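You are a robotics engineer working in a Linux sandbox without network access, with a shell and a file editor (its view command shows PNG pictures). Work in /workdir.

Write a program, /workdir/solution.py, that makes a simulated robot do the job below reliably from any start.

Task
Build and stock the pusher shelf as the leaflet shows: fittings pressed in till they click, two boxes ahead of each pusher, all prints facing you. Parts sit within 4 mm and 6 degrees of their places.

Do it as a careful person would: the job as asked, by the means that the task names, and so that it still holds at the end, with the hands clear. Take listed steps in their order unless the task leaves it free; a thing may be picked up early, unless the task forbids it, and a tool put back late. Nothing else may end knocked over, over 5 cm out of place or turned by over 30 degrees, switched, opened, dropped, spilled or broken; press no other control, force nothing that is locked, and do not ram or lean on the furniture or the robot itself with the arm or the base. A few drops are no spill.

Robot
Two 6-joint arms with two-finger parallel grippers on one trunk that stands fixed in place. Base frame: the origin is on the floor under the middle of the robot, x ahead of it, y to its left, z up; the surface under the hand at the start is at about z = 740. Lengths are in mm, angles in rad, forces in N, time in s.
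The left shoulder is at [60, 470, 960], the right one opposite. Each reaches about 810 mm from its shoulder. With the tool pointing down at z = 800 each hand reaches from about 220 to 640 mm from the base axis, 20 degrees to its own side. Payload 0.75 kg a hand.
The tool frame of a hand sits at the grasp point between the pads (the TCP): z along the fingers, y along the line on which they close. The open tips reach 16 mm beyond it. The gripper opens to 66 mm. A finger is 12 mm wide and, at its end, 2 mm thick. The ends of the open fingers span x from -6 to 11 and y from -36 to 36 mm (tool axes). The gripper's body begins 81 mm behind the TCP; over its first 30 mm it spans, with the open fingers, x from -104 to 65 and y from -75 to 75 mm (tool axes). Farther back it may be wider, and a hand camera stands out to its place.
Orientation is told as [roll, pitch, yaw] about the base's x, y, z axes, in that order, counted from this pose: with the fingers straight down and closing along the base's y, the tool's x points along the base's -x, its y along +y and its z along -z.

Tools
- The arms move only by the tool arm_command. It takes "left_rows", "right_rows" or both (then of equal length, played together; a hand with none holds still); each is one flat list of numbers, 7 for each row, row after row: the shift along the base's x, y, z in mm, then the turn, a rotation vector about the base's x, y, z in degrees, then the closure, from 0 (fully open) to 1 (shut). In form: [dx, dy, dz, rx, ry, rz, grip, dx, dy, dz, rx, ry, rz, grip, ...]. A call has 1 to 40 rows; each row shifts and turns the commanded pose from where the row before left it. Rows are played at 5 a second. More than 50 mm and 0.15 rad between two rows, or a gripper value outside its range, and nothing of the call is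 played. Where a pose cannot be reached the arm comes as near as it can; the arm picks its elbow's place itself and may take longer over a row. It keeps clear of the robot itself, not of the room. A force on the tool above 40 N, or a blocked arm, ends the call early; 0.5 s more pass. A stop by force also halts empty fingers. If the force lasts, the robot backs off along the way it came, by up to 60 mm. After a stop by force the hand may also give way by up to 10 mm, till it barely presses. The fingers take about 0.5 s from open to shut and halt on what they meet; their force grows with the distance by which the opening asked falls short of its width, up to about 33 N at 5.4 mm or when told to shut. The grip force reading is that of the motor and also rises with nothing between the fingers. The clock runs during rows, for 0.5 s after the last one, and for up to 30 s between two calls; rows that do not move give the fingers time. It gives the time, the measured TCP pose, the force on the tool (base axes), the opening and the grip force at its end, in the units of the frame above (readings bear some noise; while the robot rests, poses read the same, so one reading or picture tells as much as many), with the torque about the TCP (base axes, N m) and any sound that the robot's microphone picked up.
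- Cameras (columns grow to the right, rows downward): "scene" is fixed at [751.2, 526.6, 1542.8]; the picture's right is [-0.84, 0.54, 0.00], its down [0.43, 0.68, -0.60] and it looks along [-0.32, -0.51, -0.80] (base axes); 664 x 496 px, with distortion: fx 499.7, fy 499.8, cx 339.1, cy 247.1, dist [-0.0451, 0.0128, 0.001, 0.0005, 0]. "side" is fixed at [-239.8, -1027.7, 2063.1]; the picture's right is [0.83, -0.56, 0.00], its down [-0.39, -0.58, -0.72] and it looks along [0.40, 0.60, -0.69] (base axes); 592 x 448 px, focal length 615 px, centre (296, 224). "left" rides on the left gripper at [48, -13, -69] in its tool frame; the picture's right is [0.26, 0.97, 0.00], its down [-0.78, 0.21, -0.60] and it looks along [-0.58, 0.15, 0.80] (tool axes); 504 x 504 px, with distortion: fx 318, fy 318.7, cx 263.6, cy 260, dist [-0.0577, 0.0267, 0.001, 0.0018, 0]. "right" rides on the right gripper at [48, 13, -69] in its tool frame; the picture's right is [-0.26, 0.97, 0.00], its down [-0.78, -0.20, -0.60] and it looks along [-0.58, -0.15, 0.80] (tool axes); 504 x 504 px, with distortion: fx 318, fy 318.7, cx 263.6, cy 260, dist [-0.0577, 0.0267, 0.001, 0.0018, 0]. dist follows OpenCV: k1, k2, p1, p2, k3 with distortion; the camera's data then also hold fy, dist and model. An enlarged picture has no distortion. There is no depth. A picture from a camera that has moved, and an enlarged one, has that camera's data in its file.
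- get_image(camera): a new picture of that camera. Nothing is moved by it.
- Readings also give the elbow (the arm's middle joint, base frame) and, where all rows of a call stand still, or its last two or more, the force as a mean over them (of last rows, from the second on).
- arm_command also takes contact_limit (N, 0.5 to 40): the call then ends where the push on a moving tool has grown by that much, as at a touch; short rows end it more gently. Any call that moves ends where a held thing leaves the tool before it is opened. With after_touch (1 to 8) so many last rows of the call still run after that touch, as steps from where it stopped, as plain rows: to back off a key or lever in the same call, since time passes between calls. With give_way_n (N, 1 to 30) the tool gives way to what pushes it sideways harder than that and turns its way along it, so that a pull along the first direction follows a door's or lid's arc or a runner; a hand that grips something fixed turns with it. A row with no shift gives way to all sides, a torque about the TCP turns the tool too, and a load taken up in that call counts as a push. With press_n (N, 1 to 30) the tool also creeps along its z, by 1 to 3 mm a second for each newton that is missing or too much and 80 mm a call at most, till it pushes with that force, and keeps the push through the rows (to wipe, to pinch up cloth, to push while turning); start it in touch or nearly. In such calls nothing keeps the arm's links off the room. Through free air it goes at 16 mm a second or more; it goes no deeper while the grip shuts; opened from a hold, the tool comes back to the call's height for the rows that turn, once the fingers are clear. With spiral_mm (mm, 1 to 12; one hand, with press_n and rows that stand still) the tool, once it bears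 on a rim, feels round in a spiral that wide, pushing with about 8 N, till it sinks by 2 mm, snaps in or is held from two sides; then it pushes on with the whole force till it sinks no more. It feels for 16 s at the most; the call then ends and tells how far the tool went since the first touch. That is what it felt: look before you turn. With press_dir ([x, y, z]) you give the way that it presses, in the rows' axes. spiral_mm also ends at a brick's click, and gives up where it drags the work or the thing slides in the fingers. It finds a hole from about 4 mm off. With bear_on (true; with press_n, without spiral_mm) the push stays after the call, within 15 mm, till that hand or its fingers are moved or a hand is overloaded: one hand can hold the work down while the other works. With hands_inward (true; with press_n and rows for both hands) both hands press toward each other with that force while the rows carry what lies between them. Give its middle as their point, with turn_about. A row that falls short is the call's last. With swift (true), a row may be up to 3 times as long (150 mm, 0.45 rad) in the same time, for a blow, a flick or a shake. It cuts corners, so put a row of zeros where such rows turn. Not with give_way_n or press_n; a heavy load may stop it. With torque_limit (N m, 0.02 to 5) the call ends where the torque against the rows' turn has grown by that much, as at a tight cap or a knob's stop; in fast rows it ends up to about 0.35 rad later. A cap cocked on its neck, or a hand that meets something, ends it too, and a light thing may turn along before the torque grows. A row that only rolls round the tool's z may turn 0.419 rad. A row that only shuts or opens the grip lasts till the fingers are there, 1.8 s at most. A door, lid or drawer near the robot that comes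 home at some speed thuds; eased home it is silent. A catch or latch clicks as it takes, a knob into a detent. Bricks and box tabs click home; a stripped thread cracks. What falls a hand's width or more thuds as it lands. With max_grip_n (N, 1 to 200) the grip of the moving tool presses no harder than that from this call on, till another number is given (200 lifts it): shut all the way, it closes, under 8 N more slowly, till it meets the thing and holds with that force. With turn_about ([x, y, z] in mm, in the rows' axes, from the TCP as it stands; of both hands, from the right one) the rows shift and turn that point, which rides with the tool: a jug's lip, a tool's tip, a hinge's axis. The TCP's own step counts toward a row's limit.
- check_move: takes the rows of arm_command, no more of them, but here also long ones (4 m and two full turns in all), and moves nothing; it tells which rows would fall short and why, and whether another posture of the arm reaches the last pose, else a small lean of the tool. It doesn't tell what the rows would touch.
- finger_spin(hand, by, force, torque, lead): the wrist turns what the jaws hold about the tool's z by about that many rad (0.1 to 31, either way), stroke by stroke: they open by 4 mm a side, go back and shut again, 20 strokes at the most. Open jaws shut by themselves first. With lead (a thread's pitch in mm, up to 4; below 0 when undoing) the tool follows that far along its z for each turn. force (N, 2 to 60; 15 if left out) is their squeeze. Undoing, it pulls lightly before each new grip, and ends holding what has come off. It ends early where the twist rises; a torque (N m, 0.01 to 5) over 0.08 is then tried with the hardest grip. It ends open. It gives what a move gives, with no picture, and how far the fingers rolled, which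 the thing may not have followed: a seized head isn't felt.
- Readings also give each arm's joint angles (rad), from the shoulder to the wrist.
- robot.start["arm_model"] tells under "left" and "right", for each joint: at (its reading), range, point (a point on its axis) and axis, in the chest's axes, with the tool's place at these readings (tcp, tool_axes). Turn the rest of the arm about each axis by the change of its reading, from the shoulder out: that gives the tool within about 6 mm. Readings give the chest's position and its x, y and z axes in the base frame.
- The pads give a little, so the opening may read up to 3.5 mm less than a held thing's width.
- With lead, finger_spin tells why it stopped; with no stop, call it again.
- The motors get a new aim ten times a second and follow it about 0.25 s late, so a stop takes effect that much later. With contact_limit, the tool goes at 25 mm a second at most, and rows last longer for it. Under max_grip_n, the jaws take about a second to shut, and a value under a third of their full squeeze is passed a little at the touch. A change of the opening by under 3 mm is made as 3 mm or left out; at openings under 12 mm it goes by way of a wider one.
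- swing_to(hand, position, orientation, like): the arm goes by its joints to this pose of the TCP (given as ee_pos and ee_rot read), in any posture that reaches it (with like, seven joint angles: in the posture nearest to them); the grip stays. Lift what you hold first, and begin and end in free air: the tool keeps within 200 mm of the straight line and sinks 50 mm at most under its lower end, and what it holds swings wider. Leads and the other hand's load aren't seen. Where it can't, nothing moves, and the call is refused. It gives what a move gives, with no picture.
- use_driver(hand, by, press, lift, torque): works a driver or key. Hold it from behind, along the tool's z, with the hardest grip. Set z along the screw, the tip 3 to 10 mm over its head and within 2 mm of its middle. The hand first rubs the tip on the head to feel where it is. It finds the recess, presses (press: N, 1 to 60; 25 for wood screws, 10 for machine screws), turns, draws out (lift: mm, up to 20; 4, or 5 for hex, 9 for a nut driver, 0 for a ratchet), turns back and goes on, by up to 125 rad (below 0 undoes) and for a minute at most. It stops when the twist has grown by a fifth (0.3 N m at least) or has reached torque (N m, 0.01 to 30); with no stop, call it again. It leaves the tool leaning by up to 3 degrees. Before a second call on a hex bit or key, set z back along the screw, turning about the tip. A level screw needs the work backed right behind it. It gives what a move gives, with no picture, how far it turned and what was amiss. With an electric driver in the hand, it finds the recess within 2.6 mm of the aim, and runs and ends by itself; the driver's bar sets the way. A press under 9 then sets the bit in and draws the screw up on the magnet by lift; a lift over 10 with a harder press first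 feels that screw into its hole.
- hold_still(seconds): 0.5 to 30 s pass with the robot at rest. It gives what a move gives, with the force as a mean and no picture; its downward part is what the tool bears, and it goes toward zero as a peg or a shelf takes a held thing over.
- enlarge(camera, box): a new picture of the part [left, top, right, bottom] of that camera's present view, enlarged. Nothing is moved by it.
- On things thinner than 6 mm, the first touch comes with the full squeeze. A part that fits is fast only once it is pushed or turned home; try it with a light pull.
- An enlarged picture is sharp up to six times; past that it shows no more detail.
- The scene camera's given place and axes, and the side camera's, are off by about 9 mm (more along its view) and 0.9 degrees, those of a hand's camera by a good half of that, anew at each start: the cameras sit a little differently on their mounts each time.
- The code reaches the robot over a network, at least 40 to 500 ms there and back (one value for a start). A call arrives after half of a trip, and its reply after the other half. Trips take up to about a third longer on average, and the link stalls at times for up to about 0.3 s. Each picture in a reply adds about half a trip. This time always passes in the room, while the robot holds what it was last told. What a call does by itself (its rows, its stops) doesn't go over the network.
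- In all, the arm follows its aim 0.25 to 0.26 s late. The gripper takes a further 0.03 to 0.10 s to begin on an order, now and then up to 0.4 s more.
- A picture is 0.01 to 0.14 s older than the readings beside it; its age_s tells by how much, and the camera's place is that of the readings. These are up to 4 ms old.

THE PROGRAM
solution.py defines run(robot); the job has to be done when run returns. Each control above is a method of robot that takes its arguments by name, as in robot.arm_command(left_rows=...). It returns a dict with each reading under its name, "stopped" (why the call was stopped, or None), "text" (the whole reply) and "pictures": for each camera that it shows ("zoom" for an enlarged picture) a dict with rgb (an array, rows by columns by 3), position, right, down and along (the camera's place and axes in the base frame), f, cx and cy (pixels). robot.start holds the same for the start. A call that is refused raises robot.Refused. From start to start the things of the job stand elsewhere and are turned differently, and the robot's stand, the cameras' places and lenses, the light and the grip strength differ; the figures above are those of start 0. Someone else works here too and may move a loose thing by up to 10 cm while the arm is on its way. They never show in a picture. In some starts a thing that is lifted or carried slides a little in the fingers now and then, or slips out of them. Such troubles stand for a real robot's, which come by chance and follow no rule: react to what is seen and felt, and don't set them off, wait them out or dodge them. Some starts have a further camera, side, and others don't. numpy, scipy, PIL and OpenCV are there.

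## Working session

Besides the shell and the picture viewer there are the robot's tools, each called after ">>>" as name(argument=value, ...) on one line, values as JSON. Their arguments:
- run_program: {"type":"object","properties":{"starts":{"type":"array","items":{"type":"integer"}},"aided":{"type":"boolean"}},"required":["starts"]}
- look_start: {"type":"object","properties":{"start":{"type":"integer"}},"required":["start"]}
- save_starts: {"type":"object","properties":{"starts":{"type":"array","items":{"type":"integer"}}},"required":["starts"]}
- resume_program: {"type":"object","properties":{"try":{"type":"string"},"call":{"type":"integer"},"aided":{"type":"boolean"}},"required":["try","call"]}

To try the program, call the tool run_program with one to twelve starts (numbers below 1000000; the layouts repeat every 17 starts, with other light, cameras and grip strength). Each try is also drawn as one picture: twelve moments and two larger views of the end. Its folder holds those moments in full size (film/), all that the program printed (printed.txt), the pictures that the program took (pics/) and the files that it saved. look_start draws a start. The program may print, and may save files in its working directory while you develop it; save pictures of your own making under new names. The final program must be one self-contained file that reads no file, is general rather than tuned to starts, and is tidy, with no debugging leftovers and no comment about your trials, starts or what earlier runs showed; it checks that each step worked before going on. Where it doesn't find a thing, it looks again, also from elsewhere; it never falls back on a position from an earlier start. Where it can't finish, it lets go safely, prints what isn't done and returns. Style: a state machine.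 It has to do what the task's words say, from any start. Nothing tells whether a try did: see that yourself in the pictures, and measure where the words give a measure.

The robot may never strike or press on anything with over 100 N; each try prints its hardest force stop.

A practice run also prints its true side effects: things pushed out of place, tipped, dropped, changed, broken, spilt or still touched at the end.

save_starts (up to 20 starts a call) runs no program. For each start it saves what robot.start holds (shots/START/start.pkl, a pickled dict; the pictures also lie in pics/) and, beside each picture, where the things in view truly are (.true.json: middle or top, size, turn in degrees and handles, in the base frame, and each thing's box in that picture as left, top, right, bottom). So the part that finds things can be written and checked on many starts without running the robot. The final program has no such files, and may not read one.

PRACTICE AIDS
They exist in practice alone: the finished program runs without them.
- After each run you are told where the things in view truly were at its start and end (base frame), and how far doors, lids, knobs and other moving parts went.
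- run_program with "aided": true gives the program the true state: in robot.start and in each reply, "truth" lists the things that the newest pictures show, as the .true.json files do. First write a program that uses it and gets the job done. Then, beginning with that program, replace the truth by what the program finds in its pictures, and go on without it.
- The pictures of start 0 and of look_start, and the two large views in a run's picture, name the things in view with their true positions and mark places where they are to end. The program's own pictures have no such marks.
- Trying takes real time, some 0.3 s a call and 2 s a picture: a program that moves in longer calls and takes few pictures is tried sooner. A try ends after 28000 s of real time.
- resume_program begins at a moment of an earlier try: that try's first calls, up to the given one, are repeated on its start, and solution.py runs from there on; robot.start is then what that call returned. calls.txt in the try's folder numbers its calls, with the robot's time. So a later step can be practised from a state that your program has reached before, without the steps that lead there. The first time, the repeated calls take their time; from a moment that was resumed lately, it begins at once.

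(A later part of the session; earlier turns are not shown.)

```bash
cd /workdir; cat src/a_geometry.py src/b_shapes.py
```

```text
"""Builds and stocks the pusher shelf.

The hand cameras are first calibrated on the fingers and the joints on the shelf deck.  All things are
kept as sets of blocks, which serve to find them in pictures and to keep the arms clear of them.  The
right arm builds; the left arm brings what lies on its side and watches each part go in.  The steps are
the states of the class Job, at the end of the file.

Lengths are in mm and angles in rad.  A pose is a 4 x 4 matrix; most functions take stacks of them.
In a thing's own frame X runs to its right, Y to its back and Z up from its underside.
"""
import copy
import itertools
from collections import namedtuple

import cv2
import numpy as np
from scipy.ndimage import gaussian_filter1d
from scipy.optimize import least_squares
from scipy.spatial.transform import Rotation

DEG = np.pi / 180
X, Y, Z = 0, 1, 2
TABLE = 740.0


class Trouble(Exception):
    """A step did not work out as planned."""


# ---------------------------------------------------------------------------------------------- geometry

def shift(x=0.0, y=0.0, z=0.0):
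    pose = np.zeros(np.broadcast(x, y, z).shape + (4, 4)) + np.eye(4)
    pose[..., X, 3], pose[..., Y, 3], pose[..., Z, 3] = x, y, z
    return pose


def turn(axis, angle):
    pose = np.zeros(np.shape(angle) + (4, 4)) + np.eye(4)
    i, j = (axis + 1) % 3, (axis + 2) % 3
    pose[..., i, i] = pose[..., j, j] = np.cos(angle)
    pose[..., j, i], pose[..., i, j] = np.sin(angle), -np.sin(angle)
    return pose


def make_pose(rotation, position):
    pose = shift(*np.moveaxis(np.asarray(position, float), -1, 0))
    pose[..., :3, :3] = rotation
    return pose


def on_table(x, y, yaw):
    return shift(x, y, TABLE) @ turn(Z, yaw)


def yaw_of(pose):
    return np.arctan2(pose[..., Y, X], pose[..., X, X])


def wrap(angle):
    return (angle + np.pi) % (2 * np.pi) - np.pi


def invert(pose):
    rotation = np.swapaxes(pose[..., :3, :3], -1, -2)
    return make_pose(rotation, -(rotation @ pose[..., :3, 3:])[..., 0])


def apply(pose, points):
    """Points, given in a frame, as seen from outside it: one pose and many points, or the reverse."""
    points = np.asarray(points, float)
    if pose.ndim == 2:
        return points @ pose[:3, :3].T + pose[:3, 3]
    return (pose[..., :3, :3] @ points[..., None])[..., 0] + pose[..., :3, 3]


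def twist(motion):
    """The pose for a shift and a rotation vector."""
    motion = np.array(motion, float)
    return make_pose(Rotation.from_rotvec(motion[..., 3:]).as_matrix(), motion[..., :3])


def difference(start, end):
    """The shift and the rotation vector, in outer axes, that lead from one pose to another."""
    rotation = end[..., :3, :3] @ np.swapaxes(start[..., :3, :3], -1, -2)
    return np.concatenate([end[..., :3, 3] - start[..., :3, 3], Rotation.from_matrix(rotation).as_rotvec()], -1)


def between(start, end, count):
    """Poses on the straight way from start to end, both included."""
    steps = np.linspace(0, 1, count + 1)[:, None] * difference(start, end)
    return make_pose(Rotation.from_rotvec(steps[:, 3:]).as_matrix() @ start[:3, :3], start[:3, 3] + steps[:, :3])


def norm(vectors):
    return np.linalg.norm(vectors, axis=-1)


def unit(vectors):
    return vectors / np.maximum(norm(vectors)[..., None], 1e-9)


# -------------------------------------------------------------------------------------------- kinematics

SIGN = {"left": 1.0, "right": -1.0}
SHOULDER = {"left": np.array([60.0, 470.0, 960.0]), "right": np.array([60.0, -470.0, 960.0])}
UPPER_ARM, ELBOW_OFFSET, FOREARM, HAND_LENGTH = 300.0, 59.55, 300.0, 199.7
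JOINT_LOW = np.array([-2.0, -1.7, 0.58, -2.9, 0.25, -2.93])
JOINT_HIGH = np.array([2.6, 1.15, 2.95, 2.9, 2.08, 2.93])
TOOL_DOWN = turn(Y, np.pi)
TIP = np.array([3.4, 0.0, 16.0])
FULL_OPENING = 66.0


def link_poses(side, joints):
    """Poses of the upper arm, the forearm, the wrist and the tool."""
    q, mirror = np.moveaxis(joints, -1, 0), -SIGN[side]
    upper = shift(*SHOULDER[side]) @ turn(Z, mirror * q[0]) @ turn(Y, q[1])
    fore = upper @ shift(ELBOW_OFFSET, 0, UPPER_ARM) @ turn(Y, q[2])
    wrist = fore @ shift(z=FOREARM) @ turn(Z, mirror * q[3]) @ turn(Y, q[4])
    return upper, fore, wrist, wrist @ turn(Z, mirror * q[5]) @ shift(z=HAND_LENGTH)


def tool_pose(side, joints):
    return link_poses(side, joints)[3]


def solve_joints(side, tool):
    """Joint angles for a tool pose, elbow up; an arm that is too short comes out stretched."""
    mirror = -SIGN[side]
    wrist = tool[..., :3, 3] - tool[..., :3, Z] * HAND_LENGTH - SHOULDER[side]
    upper, slant = np.hypot(UPPER_ARM, ELBOW_OFFSET), np.arctan2(ELBOW_OFFSET, UPPER_ARM)
    bend = np.arccos(np.clip((norm(wrist) ** 2 - upper ** 2 - FOREARM ** 2) / (2 * upper * FOREARM), -1, 1))
    waist = np.arctan2(wrist[..., Y], wrist[..., X])
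    lift = (np.arctan2(norm(wrist[..., :2]), wrist[..., Z]) - slant
            - np.arctan2(FOREARM * np.sin(bend), upper + FOREARM * np.cos(bend)))
    rest = turn(Y, -lift - bend - slant) @ turn(Z, -waist) @ tool
    return np.stack([mirror * waist, lift, bend + slant, mirror * np.arctan2(rest[..., Y, Z], rest[..., X, Z]),
                     np.arccos(np.clip(rest[..., Z, Z], -1, 1)),
                     mirror * np.arctan2(rest[..., Z, Y], -rest[..., Z, X])], -1)


def joint_room(joints):
    """How far the joint nearest to an end of its working range is from it; below zero when beyond."""
    return np.minimum(joints - JOINT_LOW, JOINT_HIGH - joints).min(-1)


def jacobian(side, joints, point):
    """How each joint shifts a point of the tool frame and turns the tool."""
    poses = tool_pose(side, joints + np.vstack([np.zeros(6), 1e-5 * np.eye(6)])) @ shift(*point)
    return difference(poses[0], poses[1:]).T / 1e-5


# ------------------------------------------------------------------------------------------------ blocks

class Blocks:
    """Rectangular blocks: the poses of their middles, their half sizes and their looks."""

    def __init__(self, poses, halves, looks):
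        self.poses, self.halves, self.looks = poses, halves, looks

    def __add__(self, other):
        return Blocks(np.concatenate([self.poses, other.poses], -3), np.concatenate([self.halves, other.halves]),
                      np.concatenate([self.looks, other.looks]))

    def __getitem__(self, chosen):
        return Blocks(self.poses[..., chosen, :, :], self.halves[chosen], self.looks[chosen])

    def at(self, pose):
        return Blocks(pose[..., None, :, :] @ self.poses, self.halves, self.looks)

    def grown(self, margin):
        return Blocks(self.poses, self.halves + margin, self.looks)

    def corners(self):
        signs = np.array(list(itertools.product((-1, 1), repeat=3)))
        return apply(self.poses[:, None], signs * self.halves[:, None])

    def gap(self, others, limit):
        """For each pose in the stack, the least distance to the other blocks (at most the limit)."""
        stack = self.poses.shape[:-3]
        mine = self.poses.reshape((-1,) + self.poses.shape[-3:])
        theirs = np.broadcast_to(others.poses, stack + others.poses.shape[-3:]).reshape((len(mine), -1, 4, 4))
        reach, span = (abs(poses[..., :3, :3]) @ halves[..., None] for poses, halves in
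                       ((mine, self.halves), (theirs, others.halves)))
        near = True
        for axis in (X, Y, Z):
            near = near & (abs(mine[:, :, None, axis, 3] - theirs[:, None, :, axis, 3])
                           < reach[:, :, None, axis, 0] + span[:, None, :, axis, 0] + limit)
        case, i, j = np.nonzero(near)
        relative = invert(mine[case, i]) @ theirs[case, j]
        axes = np.swapaxes(relative[:, :3, :3], 1, 2)
        crossed = np.cross(np.eye(3)[:, None], axes[:, None]).reshape(-1, 9, 3)
        tests = np.concatenate([np.broadcast_to(np.eye(3), axes.shape), axes, unit(crossed)], 1)
        apart = (abs(tests @ relative[:, :3, 3:]) - abs(tests) @ self.halves[i, :, None]
                 - abs(tests @ relative[:, :3, :3]) @ others.halves[j, :, None])[..., 0]
        gaps = np.full(len(mine), float(limit))
        np.minimum.at(gaps, case, np.where(norm(tests) > 0.5, apart, -np.inf).max(1))
        return gaps.reshape(stack)

    def trace(self, eye, rays):
        """For each ray from the eye, the distance to the first opaque block and the colour seen."""
        rotations = self.poses[:, :3, :3]
        origins = ((eye - self.poses[:, :3, 3])[:, None] @ rotations)
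        slopes = 1 / (rays @ rotations + 1e-12)
        middle, half = -origins * slopes, self.halves[:, None] * abs(slopes)
        entries = middle - half
        depths = entries.max(-1)
        depths[(depths > (middle + half).min(-1)) | (depths < 0)] = 1e5
        opacity = self.looks[:, 3:]
        block, ray = np.where(opacity == 1, depths, 2e5).argmin(0), np.arange(len(rays))
        face = entries[block, ray].argmax(-1)
        normals = -rotations[block, :, face] * np.sign(slopes[block, ray, face])[:, None]
        colours = self.looks[block, :3] * (0.68 + normals @ [0.02, 0.01, 0.32])[:, None]
        for clear in np.flatnonzero(opacity < 1):
            colours += (depths[clear] < depths[block, ray])[:, None] * opacity[clear] * (self.looks[clear, :3] - colours)
        return depths[block, ray], colours


def blocks(look, *extents):
    """Blocks of one look (red, green and blue beside the table's grey, and opacity) from x, y and z ranges."""
    ranges = np.array(extents, float).reshape(-1, 3, 2)
    return Blocks(make_pose(np.eye(3), ranges.mean(-1)), np.diff(ranges)[..., 0] / 2, np.tile(look, (len(ranges), 1)))


def join(parts):
    return sum(parts, blocks(BLACK)[:0])


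BLACK, GREY, WHITE = (0.31, 0.29, 0.27, 1), (1.1, 1.08, 1.08, 1), (1.4, 1.38, 1.36, 1)
CLEAR, CREAM, WOOD, YELLOW = (0.62, 0.74, 0.73, 0.3), (1.27, 1.2, 1.12, 1), (1.32, 1.07, 0.77, 1), (1.5, 1.3, 0.3, 1)
BOX_LOOKS = {"teal": (0.5, 1.03, 1.01, 1), "purple": (0.9, 0.63, 1.11, 1), "orange": (1.5, 0.92, 0.5, 1)}
TABLE_TOP = blocks((0.93, 0.93, 0.93, 1), (0, 2000, -2000, 2000, TABLE - 100, TABLE))


# ------------------------------------------------------------------------------------------------- robot

FINGER = join([blocks(BLACK, (-1.4 - 0.36 * end, 8.2 + 0.28 * end, y, y + 2, -end / np.cos(slant), -start / np.cos(slant)))
               .at(shift(y=-y, z=TIP[Z]) @ turn(X, slant))
               for start, end in ((0, 10), (10, 26), (26, 48)) for y, slant in ((0, 4 * DEG), (-2, 25 * DEG))])
FINGER += blocks(BLACK, (-23, 30, 4, 25, -80, -32))
HAND = blocks(BLACK, (-24, 34, -75, 75, -112, -79), (42, 74, -40, 40, -100, -55), (-108, -20, -32, 32, -150, -95),
              (-36, 50, -48, 48, -215, -100))
LIMBS = (blocks(BLACK, (-35, 80, -35, 35, 0, 335)), blocks(BLACK, (-32, 32, -40, 40, -35, 320)))


def fingers(opening):
    """Both fingers in the tool frame."""
    finger = FINGER.at(shift(y=max(opening, 0) / 2))
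    return finger + finger.at(np.diag([1.0, -1.0, 1.0, 1.0]))


def arm_blocks(side, joints, opening):
    upper, fore, _, tool = link_poses(side, joints)
    return (fingers(opening) + HAND).at(tool) + LIMBS[0].at(upper) + LIMBS[1].at(fore)


# ------------------------------------------------------------------------------------------------ things

TRACK_X, DIVIDER_X = (-70.2, -14.1, 42.0), (-98.2, -42.1, 14.0, 70.0)
DECK_TOP, POCKET_FLOOR, POCKET_Y = 16.0, 11.0, 8.1


def deck_blocks():
    edges = sorted([x + side * 15.65 for x in TRACK_X for side in (-1, 1)]
                   + [x + side * 7.55 for x in DIVIDER_X for side in (-1, 1)] + [-114, 114])
    ribs = [(left, right, -62.8, 79, 11, 16) for left, right in zip(edges[::2], edges[1::2])]
    return blocks(BLACK, *ribs, (-114, 114, -88.5, 88.5, 0, 5), (-114, 114, -66.9, 88.5, 5, 11),
                  (-114, 114, 79, 88.5, 11, 16), (-114, 114, -66.9, -62.8, 11, 16),
                  (-105, 77, -78.8, -71.5, 5, 16), (-114, 114, -88.5, -82.6, 5, 16), (-114, -105, -82.6, -66.9, 5, 16),
                  (77, 90.5, -82.6, -66.9, 5, 16), (105.5, 114, -82.6, -66.9, 5, 16),
                  (90.5, 105.5, -82.6, -79.8, 5, 16), (90.5, 105.5, -69.2, -66.9, 5, 16))


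class Shape:
    """What a kind of thing looks like, what room it takes and how it can lie on the table."""

    def __init__(self, parts, hue, tips=(), hull=None):
        self.parts, self.hue, self.hull = parts, hue, hull or parts
        self.rests = [self.grounded(tip) for tip in (np.eye(4), *tips)]
        axes, signs = np.eye(3), np.array(list(itertools.product((-1, 1), repeat=2)))
        across = np.array([a * axes[(k + 1) % 3] + b * axes[(k + 2) % 3] for k in range(3) for a, b in signs])
        along = np.repeat(axes, 4, 0)
        self.ends = [apply(parts.poses[:, None], (across + side * along) * parts.halves[:, None]).reshape(-1, 3)
                     for side in (-1, 1)]

    def grounded(self, tip):
        """The shape tipped, with its middle over the origin and its lowest point on the table."""
        corners = self.hull.at(tip).corners().reshape(-1, 3)
        middle = (corners.min(0) + corners.max(0)) / 2 * (not np.allclose(tip, np.eye(4)))
        return shift(-middle[X], -middle[Y], -corners[:, Z].min()) @ tip

    def pieces(self, length):
        """The edges of the blocks, cut into pieces of about this length."""
        start, end = self.ends
        counts = np.round(norm(end - start) / length + 0.1).astype(int)
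        edge = np.repeat(np.arange(len(counts)), counts)
        index = np.arange(len(edge)) - (np.cumsum(counts) - counts)[edge]
        step = (end - start)[edge] / counts[edge, None]
        return start[edge] + index[:, None] * step, start[edge] + (index[:, None] + 1) * step


def tipped(axis, *angles):
    return [turn(axis, angle * DEG) for angle in angles]


SHAPES = {
    "deck": Shape(deck_blocks(), "dark", hull=blocks(BLACK, (-114, 114, -88.5, 88.5, 0, DECK_TOP))),
    "slab": Shape(blocks(BLACK, (-114, 114, -88.5, 88.5, 0, DECK_TOP)), "dark"),
    "leaflet": Shape(blocks(WHITE, (-210, 210, 0, 2, 0, 305)).at(turn(X, -32 * DEG)), "pale"),
    "stand": Shape(blocks(WOOD, (-130, 130, -35, 35, 0, 15)), "wood"),
    "track": Shape(blocks(GREY, (-15, 15, -70, 70, 0, 9), (-15, 15, 62, 70, 9, 21))
                   + blocks(WHITE, (-13, 13, -67, -63.5, 9, 61.5), (-13, 13, -63.5, -43.5, 9, 13.5),
                            (-6, 6, -58, -48, 13.5, 26))
                   + blocks(CREAM, (-4, 4, -43.5, 62, 9, 9.4)), "pale", tipped(Y, 90, -90)),
    "divider": Shape(blocks(WHITE, (-7, 7, -70, 70, 0, 5)) + blocks(CLEAR, (-1.2, 1.2, -70, 70, 5, 44)), "pale",
                     tipped(Y, 98.4)),
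    "fence": Shape(blocks(CLEAR, (-90, 90, -2, 2, 0, 55)), "pale", tipped(X, 90)),
    "strip": Shape(blocks(WHITE, (-90, 90, -1.5, 1.5, 0, 36)), "pale", tipped(X, 90, -90)),
    "flag": Shape(blocks(GREY, (-7, 7, -5, 5, 0, 26)) + blocks(YELLOW, (-19.5, 19.5, -1, 1, 26, 86)), "yellow",
                  tipped(X, 93.5, -93.5)),
    **{hue: Shape(blocks(look, (-24, 24, -14, 14, 0, 82)), hue, tipped(X, 90, -90) + tipped(Y, 90, -90))
       for hue, look in BOX_LOOKS.items()},
}


class Thing:
    """A thing on the table, in a hand or in its place on the deck."""

    def __init__(self, kind, pose):
        self.kind, self.shape, self.pose = kind, SHAPES[kind], pose
        self.moves = 0

    @property
    def parts(self):
        return self.shape.parts.at(self.pose)

    @property
    def hull(self):
        return self.shape.hull.at(self.pose)

    def outline(self, view, scene):
        """The pieces of its edges that the view shows, and the step in colour to expect across each."""
        eye = view.pose[:3, 3]
        distance = norm(self.hull.corners().mean((0, 1)) - eye)
        start, end = self.shape.pieces(np.clip(12 * distance / view.focal[0], 3, 14))
        first, last = apply(self.pose, start) - eye, apply(self.pose, end) - eye
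        middle = (first + last) / 2
        shown = view.shows(first + eye) & view.shows(last + eye) & (norm(np.cross(unit(first), unit(last))) * view.focal[0] > 2)
        if not shown.any():
            return start[shown], end[shown], start[shown]
        aside, middle = 0.35 * unit(np.cross(last, first))[shown], middle[shown]
        offsets = scene.poses[:, :3, 3] - eye
        in_the_way = norm(np.cross(offsets[:, None], unit(middle))).min(1) < norm(scene.halves) + 1
        depths, colours = scene[in_the_way].trace(eye, unit(np.concatenate([middle - aside, middle + aside])))
        depths, colours = depths.reshape(2, -1), colours.reshape(2, -1, 3)
        step = (colours[1] - colours[0]) / colours.mean((0, 2))[:, None]
        seen = (depths.min(0) > norm(middle) - 2.5) & ((norm(step) > 0.005) | (abs(depths[1] - depths[0]) > 3))
        return start[shown][seen], end[shown][seen], step[seen]


# -------------------------------------------------------------------------------------------------- grips

Grip = namedtuple("Grip", "pose width opening merit")
DOWN = (0, 0, -1)


def pinches(across, width, tips, toward=DOWN, play=16, merit=0.0, flush=False):
    """Grips that close along an axis of a thing, with the fingertips at these places, at several leans.

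    In a flush grip it is the lower corner of the tips that keeps its depth as the tool leans.
    """
    poses, merits = [], []
    for (*tip, worth), lean, flip in itertools.product(tips, np.arange(-45, 46, 7.5) * DEG, (1, -1)):
        closing = flip * np.eye(3)[across]
        place = np.array(tip) - flush * 4.8 * abs(np.sin(lean)) * np.array(toward)
        poses.append(make_pose(np.column_stack([np.cross(closing, toward), closing, toward]), place)
                     @ turn(Y, lean) @ shift(*-TIP))
        merits.append(merit + worth - flush * 4 * abs(lean))
    return Grip(np.array(poses), width, min(width + play, FULL_OPENING), np.array(merits))


def from_both_faces(across, width, face, depth, tips, **options):
    """Flush grips for a thing that lies on either of two opposite faces."""
    return [pinches(across, width, [np.array(tip) + side * depth * np.eye(4)[face] for tip in tips],
                    tuple(side * np.eye(3)[face]), flush=True, **options) for side in (1, -1)]


def along_x(z, *places):
    return [(x, 0, z, -abs(x) / 14) for x in places]


def along_y(z, *places):
    return [(0, y, z, -abs(y) / 14) for y in places]


GRIPS = {
    "deck": [pinches(X, 41, [(x, y, 11.8, -np.hypot(x, y) / 12) for x in TRACK_X for y in (-40, -20, 0, 25, 50)],
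                     play=11, flush=True)],
    "track": [pinches(X, 30, along_y(3, -15, 0, 15, 30), flush=True), pinches(Y, 3.5, [(0, -65.2, 47, 0)], merit=-1),
              *from_both_faces(Y, 3.5, X, 0, [(0, -65.2, 40, -3)])],
    "divider": [pinches(X, 2.4, along_y(30, -50, -25, -12, 0, 12, 25, 50)),
                *from_both_faces(Z, 44, X, 7.5, along_y(22, -50, -35, 0, 35, 50))],
    "fence": [pinches(Y, 4, along_x(41, -75, -50, -25, 0, 25, 50, 75)),
              *from_both_faces(Z, 55, Y, 2.5, along_x(27.5, -65, -40, 0, 40, 65))],
    "strip": [pinches(Y, 3, along_x(27, -75, -50, -25, 0, 25, 50, 75), play=13),
              *from_both_faces(Z, 36, Y, 2, along_x(18, -65, -40, 0, 40, 65))],
    "flag": [pinches(Y, 10, [(0, 0, 15, 0)], flush=True), pinches(Y, 2, [(0, 0, 70, 0)], merit=-4),
             *from_both_faces(X, 14, Y, 3, [(0, 0, 8, 0)])],
    **dict.fromkeys(BOX_LOOKS, [pinches(Y, 28, [(0, 0, 65, 0)], flush=True), pinches(X, 48, [(0, 0, 60, 0)], merit=-2),
                                *from_both_faces(X, 48, Y, 2, [(0, 0, z, -2) for z in (18, 41, 64)]),
                                *from_both_faces(Y, 28, X, -4, [(0, 0, z, -2) for z in (18, 41, 64)])]),
}


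# -------------------------------------------------------------------------------------------- the leaflet

Step = namedtuple("Step", "stage name kind seat")
LANES = ("left", "middle", "right")
STEPS = [
    *(Step(1, f"{lane} track", "track", shift(x, POCKET_Y, POCKET_FLOOR)) for lane, x in zip(LANES, TRACK_X)),
    *(Step(2, f"divider {n}", "divider", shift(x, POCKET_Y, POCKET_FLOOR)) for n, x in enumerate(DIVIDER_X, 1)),
    Step(3, "fence", "fence", shift(-14, -69.2, 5)),
    *(Step(4 + 2 * lane + row, f"{('first', 'second')[row]} {hue} box", hue, shift(TRACK_X[lane], -53.2, 20.2))
      for lane, hue in enumerate(BOX_LOOKS) for row in (0, 1)),
    Step(10, "price strip", "strip", shift(-14, -80.7, 5.5)),
    Step(11, "flag", "flag", shift(98, -74.5, 6.5)),
]
IN_STAND = {"fence": shift(-30, 20, 4), "strip": shift(-30, -20, 6), "flag": shift(112, 0, 4)}
REVERSIBLE, CLICKING = ("divider", "fence"), ("track", "divider", "fence")


def way_in(step):
    """The part's poses on the deck, from where it waits to where it is let go."""
    if step.kind in BOX_LOOKS:
        second = step.name.startswith("second")
        return np.array([shift(step.seat[X, 3], y, z) for y, z in
                         ((-92 if second else -84, 66), (-50, 66), (-50, 39 if second else 21))])
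    rise = {"track": 24, "strip": 60, "flag": 30}.get(step.kind, 52)
    lean = turn(X, 13 * DEG * (step.kind == "strip"))
    return np.array([shift(z=z) @ step.seat @ lean for z in (rise, DECK_TOP + 3 - step.seat[Z, 3], 0)])
```

```bash
cd /workdir; cat src/c_vision.py
```

```text
# ------------------------------------------------------------------------------------------------ vision

class View:
    """A picture of a hand camera, with the camera's pose and the pixels that the fingers leave free."""

    FINGER_HULLS = ([(x, y, 16) for x in (-2, 8.5) for y in (0, 2)] + [(x, y, -32) for x in (-19, 18) for y in (3.5, 23)],
                    [(x, y, z) for x, z in ((18, -30), (-19, -32), (25, -38), (27, -48), (-22, -50)) for y in (4, 25)])

    def __init__(self, picture, arm):
        self.side, self.joints = arm.side, arm.joints - arm.offsets
        self.pose = arm.tool @ arm.mount
        self.image = picture["rgb"].astype(np.float32)
        self.focal = np.array([picture["f"], picture.get("fy", picture["f"])])
        self.centre = np.array([picture["cx"], picture["cy"]])
        self.distortion = picture.get("dist")
        hidden = np.zeros(self.image.shape[:2], np.uint8)
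        for side, hull in itertools.product((1, -1), self.FINGER_HULLS):
            corners = apply(invert(arm.mount), (np.array(hull) + [0, arm.width / 2, 0]) * [1, side, 1])
            pixels = corners[:, :2] / np.maximum(corners[:, 2:], 6) * self.focal + self.centre
            cv2.fillConvexPoly(hidden, cv2.convexHull(pixels.astype(np.int32)), 1)
        self.free = 1 - cv2.dilate(hidden, np.ones((5, 5), np.uint8))
        self.others = join([])

    def without(self, things):
        """The same view with the pixels of these things blanked out."""
        view = copy.copy(self)
        view.free = self.free.copy()
        for corners in (corners for thing in things for corners in thing.hull.grown(1.5).corners()):
            if apply(invert(self.pose), corners)[:, Z].min() > 20:
                cv2.fillConvexPoly(view.free, cv2.convexHull(self.project(corners).astype(np.int32)), 0)
        return view

    def pixels(self, points):
        """Where points of the camera's frame appear."""
        flat = points[..., :2] / np.maximum(points[..., 2:], 1.0)
        if self.distortion is not None:
            k1, k2, p1, p2 = self.distortion[:4]
            x, y = flat[..., :1], flat[..., 1:]
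            r = np.minimum(x * x + y * y, 2.0)
            flat = flat * (1 + k1 * r + k2 * r * r) + np.concatenate(
                [2 * p1 * x * y + p2 * (r + 2 * x * x), p1 * (r + 2 * y * y) + 2 * p2 * x * y], -1)
        return flat * self.focal + self.centre

    def project(self, points):
        return self.pixels(apply(invert(self.pose), points))

    def rays(self, pixels):
        """The directions in which pixels look."""
        points = np.column_stack([(pixels - self.centre) / self.focal, np.ones(len(pixels))])
        points[:, :2] += (pixels - self.pixels(points)) / self.focal
        return unit(points @ self.pose[:3, :3].T)

    def shows(self, points):
        pixels = np.round(self.project(points)).astype(int)
        inside = np.clip(pixels, 3, np.array(self.free.shape[::-1]) - 4)
        ahead = (points - self.pose[:3, 3]) @ self.pose[:3, Z] > 20
        return ahead & (inside == pixels).all(-1) & (self.free[inside[..., 1], inside[..., 0]] > 0)

    def colours(self, points):
        """The colours at a grid of points."""
        return cv2.remap(self.image, self.project(points).astype(np.float32), None, cv2.INTER_LINEAR, borderMode=cv2.BORDER_REPLICATE)

    def edges_near(self, start, end, step, reach):
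        """For each piece of an outline: its normal, and the offsets and strengths of the best edges along it."""
        normal = unit((end - start)[:, ::-1] * [1, -1])
        offsets = np.arange(-int(reach) - 4, int(reach) + 5)
        along = start[:, None] + np.linspace(0.05, 0.95, 7)[:, None] * (end - start)[:, None]
        grid = (along[:, :, None] + offsets[:, None] * normal[:, None, None]).astype(np.float32)
        profile, free = (cv2.remap(image, grid.reshape(len(start), -1, 2), None, cv2.INTER_LINEAR)
                         .reshape(len(start), 7, len(offsets), -1) for image in (self.image, self.free))
        profile = profile.mean(1)
        slope = gaussian_filter1d(profile, 1.0, axis=1, order=1) / (profile.mean(2, keepdims=True) + 20)
        signed = np.maximum((slope * unit(step)[:, None]).sum(-1), 0)
        strength = np.where(norm(step)[:, None] > 0.24, signed, norm(slope)) / np.sqrt(3)
        before, here, after = strength[:, 3:-5], strength[:, 4:-4], strength[:, 5:-3]
        clear = free.min(1)[..., 0] > 0
        peaks = np.where((here > before) & (here >= after) & clear[:, 2:-6] & clear[:, 6:-2], here, 0)
        best = np.arange(len(start))[:, None], np.argsort(-peaks, 1)[:, :4]
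        between_pixels = 0.5 * (before - after) / np.minimum(before - 2 * here + after, -1e-9)
        return normal, offsets[4:-4][best[1]] + between_pixels[best].clip(-0.5, 0.5), peaks[best]


Match = namedtuple("Match", "values information support extent")


def fit(views, things, place, spread, reaches, around=(), faint=0.015):
    """Fits the outlines of things to the edges in the views.

    place(values) sets the poses of things and views; spread tells how far from zero each value may be.
    The match gives, for each view and thing, the share of the outline that lies on edges, and its extent.
    """
    spread = np.array(spread, float)
    values = np.zeros(len(spread))
    for reach in reaches:
        place(values * spread)
        scene = join([thing.parts for thing in (*things, *around)]) + TABLE_TOP
        pairs = [(i, j, *thing.outline(view, scene + view.others)) for i, view in enumerate(views)
                 for j, thing in enumerate(things)]
        pairs = [pair for pair in pairs if len(pair[2])]
        support, extent = np.zeros((2, len(views), len(things)))
        if not pairs:
            return Match(values * spread, np.diag(spread ** -2), support, extent)

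        def seen_at(trial):
            place(trial * spread)
            cameras = [invert(view.pose) for view in views]
            return [apply(cameras[i] @ things[j].pose, np.array([start, end])) for i, j, start, end, _ in pairs]

        nudged = [seen_at(values + 1e-3 * nudge) for nudge in np.eye(len(values))]
        found = []
        for k, ((i, j, _, _, step), ends) in enumerate(zip(pairs, seen_at(values))):
            pixels = views[i].pixels(ends)
            normal, offsets, strengths = views[i].edges_near(*pixels, step, reach)
            moved = views[i].pixels(np.array([trial[k] for trial in nudged])) - pixels
            blur = np.hypot(0.6, 0.3 * views[i].focal[0] / ends[0, :, Z])
            found.append(((moved.mean(1) * normal).sum(-1).T / 1e-3, offsets, strengths, blur,
                          np.minimum(0.25 + norm(step), 1), np.full(len(step), i * len(things) + j)))
        slopes, offsets, strengths, blur, weights, owner = map(np.concatenate, zip(*found))
        belief = strengths ** 2 / (strengths ** 2 + faint ** 2)
        change = np.zeros(len(values))
        for width in np.geomspace(reach / 2, reach / 7, 6):
            errors, sigma = offsets - (slopes @ change)[:, None], np.maximum(width, blur)[:, None]
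            shares = belief * np.exp(-0.5 * (errors / sigma) ** 2)
            shares *= 0.5 * weights[:, None] / (shares.sum(1, keepdims=True) + 0.1) / sigma ** 2
            information = slopes.T @ (slopes * shares.sum(1, keepdims=True)) + np.eye(len(values))
            change += np.linalg.solve(information, slopes.T @ (shares * errors).sum(1) - values - change)
        values += change
    place(values * spread)
    errors = offsets - (slopes @ change)[:, None]
    on_edge = (belief * np.exp(-0.5 * (errors / (1.5 * blur[:, None])) ** 2)).max(1)
    np.add.at(support.ravel(), owner, weights * on_edge)
    np.add.at(extent.ravel(), owner, weights)
    return Match(values * spread, information / np.outer(spread, spread), support, extent)


def share(match):
    """How much of the outlines lies on edges; a short outline counts for less."""
    return match.support.sum() / (match.extent.sum() + 3)


def hues(image):
    """For each name of a colour, where the picture has it."""
    brightness = image.max(-1)
    greys = (image.min(-1) > 0.8 * brightness) & (brightness > 70) & (brightness < 250)
    grey = np.median(image[greys], 0) if greys.sum() > 500 else np.full(3, 180.0)
    hue, saturation, value = cv2.split(cv2.cvtColor((image / grey).astype(np.float32), cv2.COLOR_RGB2HSV))
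    lit, warm = value > 0.3, (hue > 5) & (hue < 50)
    return {"dark": (value < 0.5) & (saturation < 0.3), "pale": (value > 0.5) & (saturation < 0.22),
            "wood": lit & warm & (hue > 22) & (saturation > 0.2) & (saturation < 0.62),
            "yellow": lit & (hue > 42) & (hue < 70) & (saturation > 0.5),
            "orange": lit & warm & (hue < 34) & (saturation > 0.52),
            "teal": lit & (hue > 155) & (hue < 205) & (saturation > 0.3),
            "purple": lit & (hue > 245) & (hue < 305) & (saturation > 0.28)}


class Chart:
    """Views laid flat over a part of the table, at any height, to search them for shapes."""

    CELL, STOREY = 2.5, 4.5
    Eye = namedtuple("Eye", "pose focal shows")

    def __init__(self, views, low, high):
        self.views, self.storeys = views, {}
        self.x, self.y = np.meshgrid(*(np.arange(a, b, self.CELL) for a, b in zip(low, high)))
        self.hues = [hues(view.image) for view in views]

    def storey(self, level):
        """Edges at that height, as twice their angle in a complex number, and where each view shows it."""
        if level not in self.storeys:
            points = np.dstack([self.x, self.y, np.full_like(self.x, TABLE + level * self.STOREY)])
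            edges, looks = 0, []
            for view in self.views:
                rays = points - view.pose[:3, 3]
                weight = view.shows(points) * abs(rays[..., Z]) * 300.0 ** 2 / norm(rays) ** 3
                flat = np.log(view.colours(points) + 20)
                flat -= cv2.GaussianBlur(flat, (0, 0), 2)
                slope = cv2.Sobel(flat, -1, 1, 0, scale=1 / 8) + 1j * cv2.Sobel(flat, -1, 0, 1, scale=1 / 8)
                power = (abs(slope) ** 2).sum(-1)
                edges = edges + weight * (slope ** 2).sum(-1) / (power + cv2.GaussianBlur(power, (0, 0), 1.5) + 0.02 ** 2)
                looks.append((view.project(points).astype(np.float32), weight))
            total = sum(weight for _, weight in looks) + 0.1
            self.storeys[level] = edges / total, [(pixels, weight / total) for pixels, weight in looks]
        return self.storeys[level]

    def tint(self, hue, height):
        _, looks = self.storey(round(height / self.STOREY))
        return sum(weight * cv2.remap(known[hue].astype(np.float32), pixels, None, cv2.INTER_LINEAR)
                   for known, (pixels, weight) in zip(self.hues, looks))

    def stencil(self, thing):
        """The level edges of a thing that show from above: their middles, directions and weights."""
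        found = []
        for x, y in itertools.product((-140, 140), repeat=2):
            eye = self.Eye(shift(x, y, TABLE + 400), [900.0], lambda points: np.ones(len(points), bool))
            start, end, step = thing.outline(eye, thing.parts + TABLE_TOP)
            start, end = apply(thing.pose, start), apply(thing.pose, end)
            level = abs(unit(end - start)[:, Z]) < 0.3
            found.append(((start + end)[level] / 2, np.where(abs(unit(end - start)[level, Y]) > 0.7, 1, -1),
                          np.minimum(0.25 + norm(step[level]), 1)))
        return map(np.concatenate, zip(*found))

    def search(self, kind, rest, count):
        """The likeliest poses of a kind of thing that lies in a given way."""
        thing = Thing(kind, shift(z=TABLE) @ rest)
        points, signs, weights = self.stencil(thing)
        levels = np.round((points[:, Z] - TABLE) / self.STOREY).astype(int)
        radius = int(norm(points[:, :2]).max() / self.CELL) + 2
        yaws = np.linspace(0, 2 * np.pi, 4 * min(radius, 26), endpoint=False)
        scores = np.zeros((len(yaws),) + self.x.shape, np.float32)
        for level in (level for level in set(levels) if weights[levels == level].sum() > 0.06 * weights.sum()):
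            here = levels == level
            for score, yaw in zip(scores, yaws):
                cells = np.round(apply(turn(Z, yaw), points[here]) / self.CELL).astype(int) + radius
                kernel = np.zeros((2 * radius + 1,) * 2, np.float32)
                np.add.at(kernel, (cells[:, Y], cells[:, X]), (signs * weights)[here] / weights.sum())
                aligned = (self.storey(level)[0] * np.exp(-2j * yaw)).real.astype(np.float32)
                score += cv2.filter2D(aligned, -1, kernel, borderType=cv2.BORDER_CONSTANT)
        tint = self.tint(thing.shape.hue, 0.8 * (points[:, Z].max() - TABLE) if kind in BOX_LOOKS else 9)
        best = scores.max(0) * np.clip(2 * cv2.blur(tint, (radius // 3,) * 2), 0, 1)
        rows, columns = np.nonzero((best == cv2.dilate(best, np.ones((7, 7)))) & (best > 0.04))
        return [on_table(self.x[cell], self.y[cell], yaws[scores[:, cell[0], cell[1]].argmax()]) @ rest
                for cell in sorted(zip(rows, columns), key=lambda cell: -best[cell])[:count]]


def slid(pose, values):
    """A pose shifted along the table and turned about the upright through its origin."""
    return make_pose(turn(Z, values[2])[:3, :3] @ pose[:3, :3], pose[:3, 3] + [*values[:2], 0])


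def settle(views, thing, around=(), reaches=(7, 4, 3)):
    """Slides a thing on the table until it fits the views, each of which may be a little off."""
    start, cameras = thing.pose, np.array([view.pose for view in views]).reshape(-1, 4, 4)

    def place(values):
        thing.pose = slid(start, values[:3])
        for view, pose in zip(views, cameras @ shift(*values[3:].reshape(-1, 3).T)):
            view.pose = pose

    match = fit(views, [thing], place, [6, 6, 0.12] + [0.7] * 3 * len(views), reaches, around)
    for view, pose in zip(views, cameras):
        view.pose = pose
    return match


class FingerEdges:
    """The outline of the fingers near their tips, which shows where the hand's camera sits."""

    parts, pose = join([]), np.eye(4)

    def __init__(self, widths):
        self.widths = widths

    def outline(self, view, scene):
        found = []
        for side in (1, -1):
            front, back, outer, front_root, back_root = (
                np.array([[8.2, 0, 16], [-1.4, -0.1, 16], [8.2, 2, 16], [14.1, 14.2, -13], [-14.6, 3.35, -21]])
                + [0, self.widths[view] / 2, 0]) * [1, side, 1]
            for start, end, marks in ((outer, front_root, np.linspace(0.05, 1, 6)), (back_root, back, np.linspace(0, 0.95, 6)),
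                                      (back, front, np.linspace(0.15, 0.85, 4))):
                points = start + marks[:, None] * (end - start)
                found.append((points[:-1], points[1:], np.full((len(marks) - 1, 3), float(side))))
        return [np.concatenate(column) for column in zip(*found)]


def moved_mount(mount, values):
    """A camera's mount shifted, and turned about the fingertips."""
    return shift(*TIP) @ twist(values) @ shift(*-TIP) @ mount


def calibrate_mount(arm, widths):
    """Finds the camera's place on the hand from views of the fingers at several widths."""
    nominal = arm.mount

    def place(values):
        arm.mount = moved_mount(nominal, values)
        for view in widths:
            view.pose, view.free[:] = arm.mount, 1

    return fit(list(widths), [FingerEdges(widths)], place, [4, 4, 4, 0.006, 0.006, 0.006], (50, 30, 20, 10, 6, 3, 3), faint=0.05)


def calibration(arms, views, things, leeway):
    """The unknowns of a calibration: the things, the joints' offsets and what is left of the cameras' error."""
    offsets = np.array([arm.offsets for arm in arms.values()])
    mounts, starts = [arm.mount for arm in arms.values()], [thing.pose for thing in things]
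    owners = np.array([list(arms).index(view.side) for view in views])
    joints = np.array([view.joints for view in views])
    spread = np.concatenate([np.tile(np.array([25, 25, 0.08]) * leeway, len(things)),
                             np.tile([0.03 * leeway] * 6 + [0.2] * 3 + [0.006] * 3, len(arms)),
                             np.tile([0.5] * 3 + [0.002] * 3, len(views))])

    def place(values):
        slides, errors, own = np.split(values, np.cumsum([3 * len(things), 12 * len(arms)]))
        for thing, start, slide in zip(things, starts, slides.reshape(-1, 3)):
            thing.pose = slid(start, slide)
        cameras = np.zeros((len(views), 4, 4))
        for k, (arm, error) in enumerate(zip(arms.values(), errors.reshape(-1, 12))):
            arm.offsets, arm.mount = offsets[k] + error[:6], moved_mount(mounts[k], error[6:])
            cameras[owners == k] = tool_pose(arm.side, joints[owners == k] + arm.offsets) @ arm.mount
        for view, pose in zip(views, cameras @ twist(own.reshape(-1, 6))):
            view.pose = pose

    return place, spread


def calibrate_on_deck(arms, sightings):
    """Calibrates the joints, given where the deck seems to be in each of several views; gives the deck."""
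    views, poses = list(sightings), np.array(list(sightings.values()))
    askew = yaw_of(poses)[:, None] - yaw_of(poses)
    apart = norm(poses[:, None, :2, 3] - poses[:, :2, 3]) + 150 * abs(np.sin(askew))
    middle = apart.sum(1).argmin()
    slab = Thing("slab", poses[middle])
    corners = slab.shape.hull.corners()[0, 1::2]
    seen = {view: view.project(apply(pose @ turn(Z, np.pi * (np.cos(angle) < 0)), corners))
            for view, pose, angle, off in zip(views, poses, askew[middle], apart[middle]) if off < 130}
    place, spread = calibration(arms, views, [slab], 1.0)

    def errors(values):
        place(values * spread)
        return np.concatenate([values] + [(view.project(apply(slab.pose, corners)) - pixels).ravel() / 4
                                          for view, pixels in seen.items()])

    errors(least_squares(errors, np.zeros(len(spread)), loss="soft_l1", max_nfev=15).x)
    fit(views, [slab], *calibration(arms, views, [slab], 0.7), (20, 12, 8, 5), faint=0.05)
    decks = [Thing("deck", slab.pose @ turn(Z, flip)) for flip in (0, np.pi)]
    return max(decks, key=lambda deck: share(settle(views, deck, reaches=(3, 3))))


def best_views(views, thing, count=4):
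    """The views that show most of a thing, from nearest."""
    corners = thing.hull.corners().reshape(-1, 3)
    merit = np.array([view.shows(corners).mean() ** 2 / norm(corners.mean(0) - view.pose[:3, 3]) for view in views])
    return [views[i] for i in np.argsort(-merit)[:count] if merit[i] > 0]


def likeness(views, thing):
    """How well the light and dark of a thing agree with the views, from -1 to 1."""
    sums = np.zeros(3)
    for view in views:
        corners = view.project(thing.hull.corners().reshape(-1, 3))
        cell = max(1.0, 1.5 * view.focal[0] / norm(thing.pose[:3, 3] - view.pose[:3, 3]))
        low = np.maximum(corners.min(0) - 8 * cell, 0)
        high = np.maximum(np.minimum(corners.max(0) + 8 * cell, view.free.shape[::-1]), low + 2 * cell)
        pixels = np.dstack(np.meshgrid(*(np.arange(a, b, cell) for a, b in zip(low, high))))
        _, drawn = (thing.parts + TABLE_TOP).trace(view.pose[:3, 3], view.rays(pixels.reshape(-1, 2)))
        seen, free = (cv2.remap(image, pixels.astype(np.float32), None, cv2.INTER_LINEAR) for image in (view.image, view.free))
        inside = np.zeros_like(free)
        cv2.fillConvexPoly(inside, cv2.convexHull(((corners - low) / cell).astype(np.int32)), 1)
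        inside = (cv2.dilate(inside, np.ones((7, 7))) & cv2.erode(free, np.ones((5, 5)))) > 0
        drawn, seen = (np.tanh(8 * (cv2.GaussianBlur(image, (0, 0), 0.8) - cv2.GaussianBlur(image, (0, 0), 3)))[inside]
                       for image in (np.log(drawn.reshape(seen.shape)), np.log(seen + 20)))
        sums += [(drawn * seen).sum(), (drawn * drawn).sum(), (seen * seen).sum()]
    return sums[0] / np.sqrt((sums[1] + 5) * (sums[2] + 5))


def candidates(chart, kind, rests, count):
    """Fitted guesses at where things of a kind lie, each with its merit."""
    found = []
    for pose in (pose for rest in rests for pose in chart.search(kind, rest, count)):
        pivot = shift(*apply(pose, SHAPES[kind].parts.poses[0, :3, 3]))
        for flip in (0,) if kind in (*BOX_LOOKS, "stand") else (0, np.pi):
            thing = Thing(kind, pivot @ turn(Z, flip) @ invert(pivot) @ pose)
            views = best_views(chart.views, thing)
            found.append((share(settle(views, thing)) * (0.5 + likeness(views, thing)), thing))
    return found


def read_prints(views, box, around):
    """Turns the pose of a box so that the jar is upright on its front; tells how sure that is."""
    x, z = np.meshgrid(np.arange(-21, 22, 2.0), np.arange(3, 80, 2.0))
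    prints = {-1: (abs(x) < 12) & (z > 35) & (z < 64), 1: (abs(x) < 15) & (z > 6) & (z < 34)}
    scene = join([thing.parts for thing in (box, *around)])
    poses = [box.pose @ shift(z=41) @ flip @ shift(z=-41) for flip in (np.eye(4), *(turn(k, np.pi) for k in (X, Y, Z)))]
    scores = np.zeros(4)
    for view, (k, pose), face in itertools.product(views, enumerate(poses), prints):
        points = apply(pose, np.dstack([x, np.full_like(x, 14.0 * face), z]))
        rays = (points - view.pose[:3, 3]).reshape(-1, 3)
        facing = -face * unit(rays.mean(0)) @ pose[:3, Y]
        if facing > 0.15:
            seen = view.shows(points).ravel() & ((scene + view.others).trace(view.pose[:3, 3], unit(rays))[0] > norm(rays) - 2)
            if seen.mean() > 0.6:
                whiteness = view.colours(points).min(-1).ravel()[seen]
                agreement = np.nan_to_num(np.corrcoef(whiteness, prints[face].ravel()[seen])[0, 1])
                scores[k] += agreement * seen.mean() ** 2 * min(1.0, 700 * facing / norm(rays.mean(0)))
    box.pose = poses[scores.argmax()]
    return scores.max() - np.sort(scores)[-2]
```

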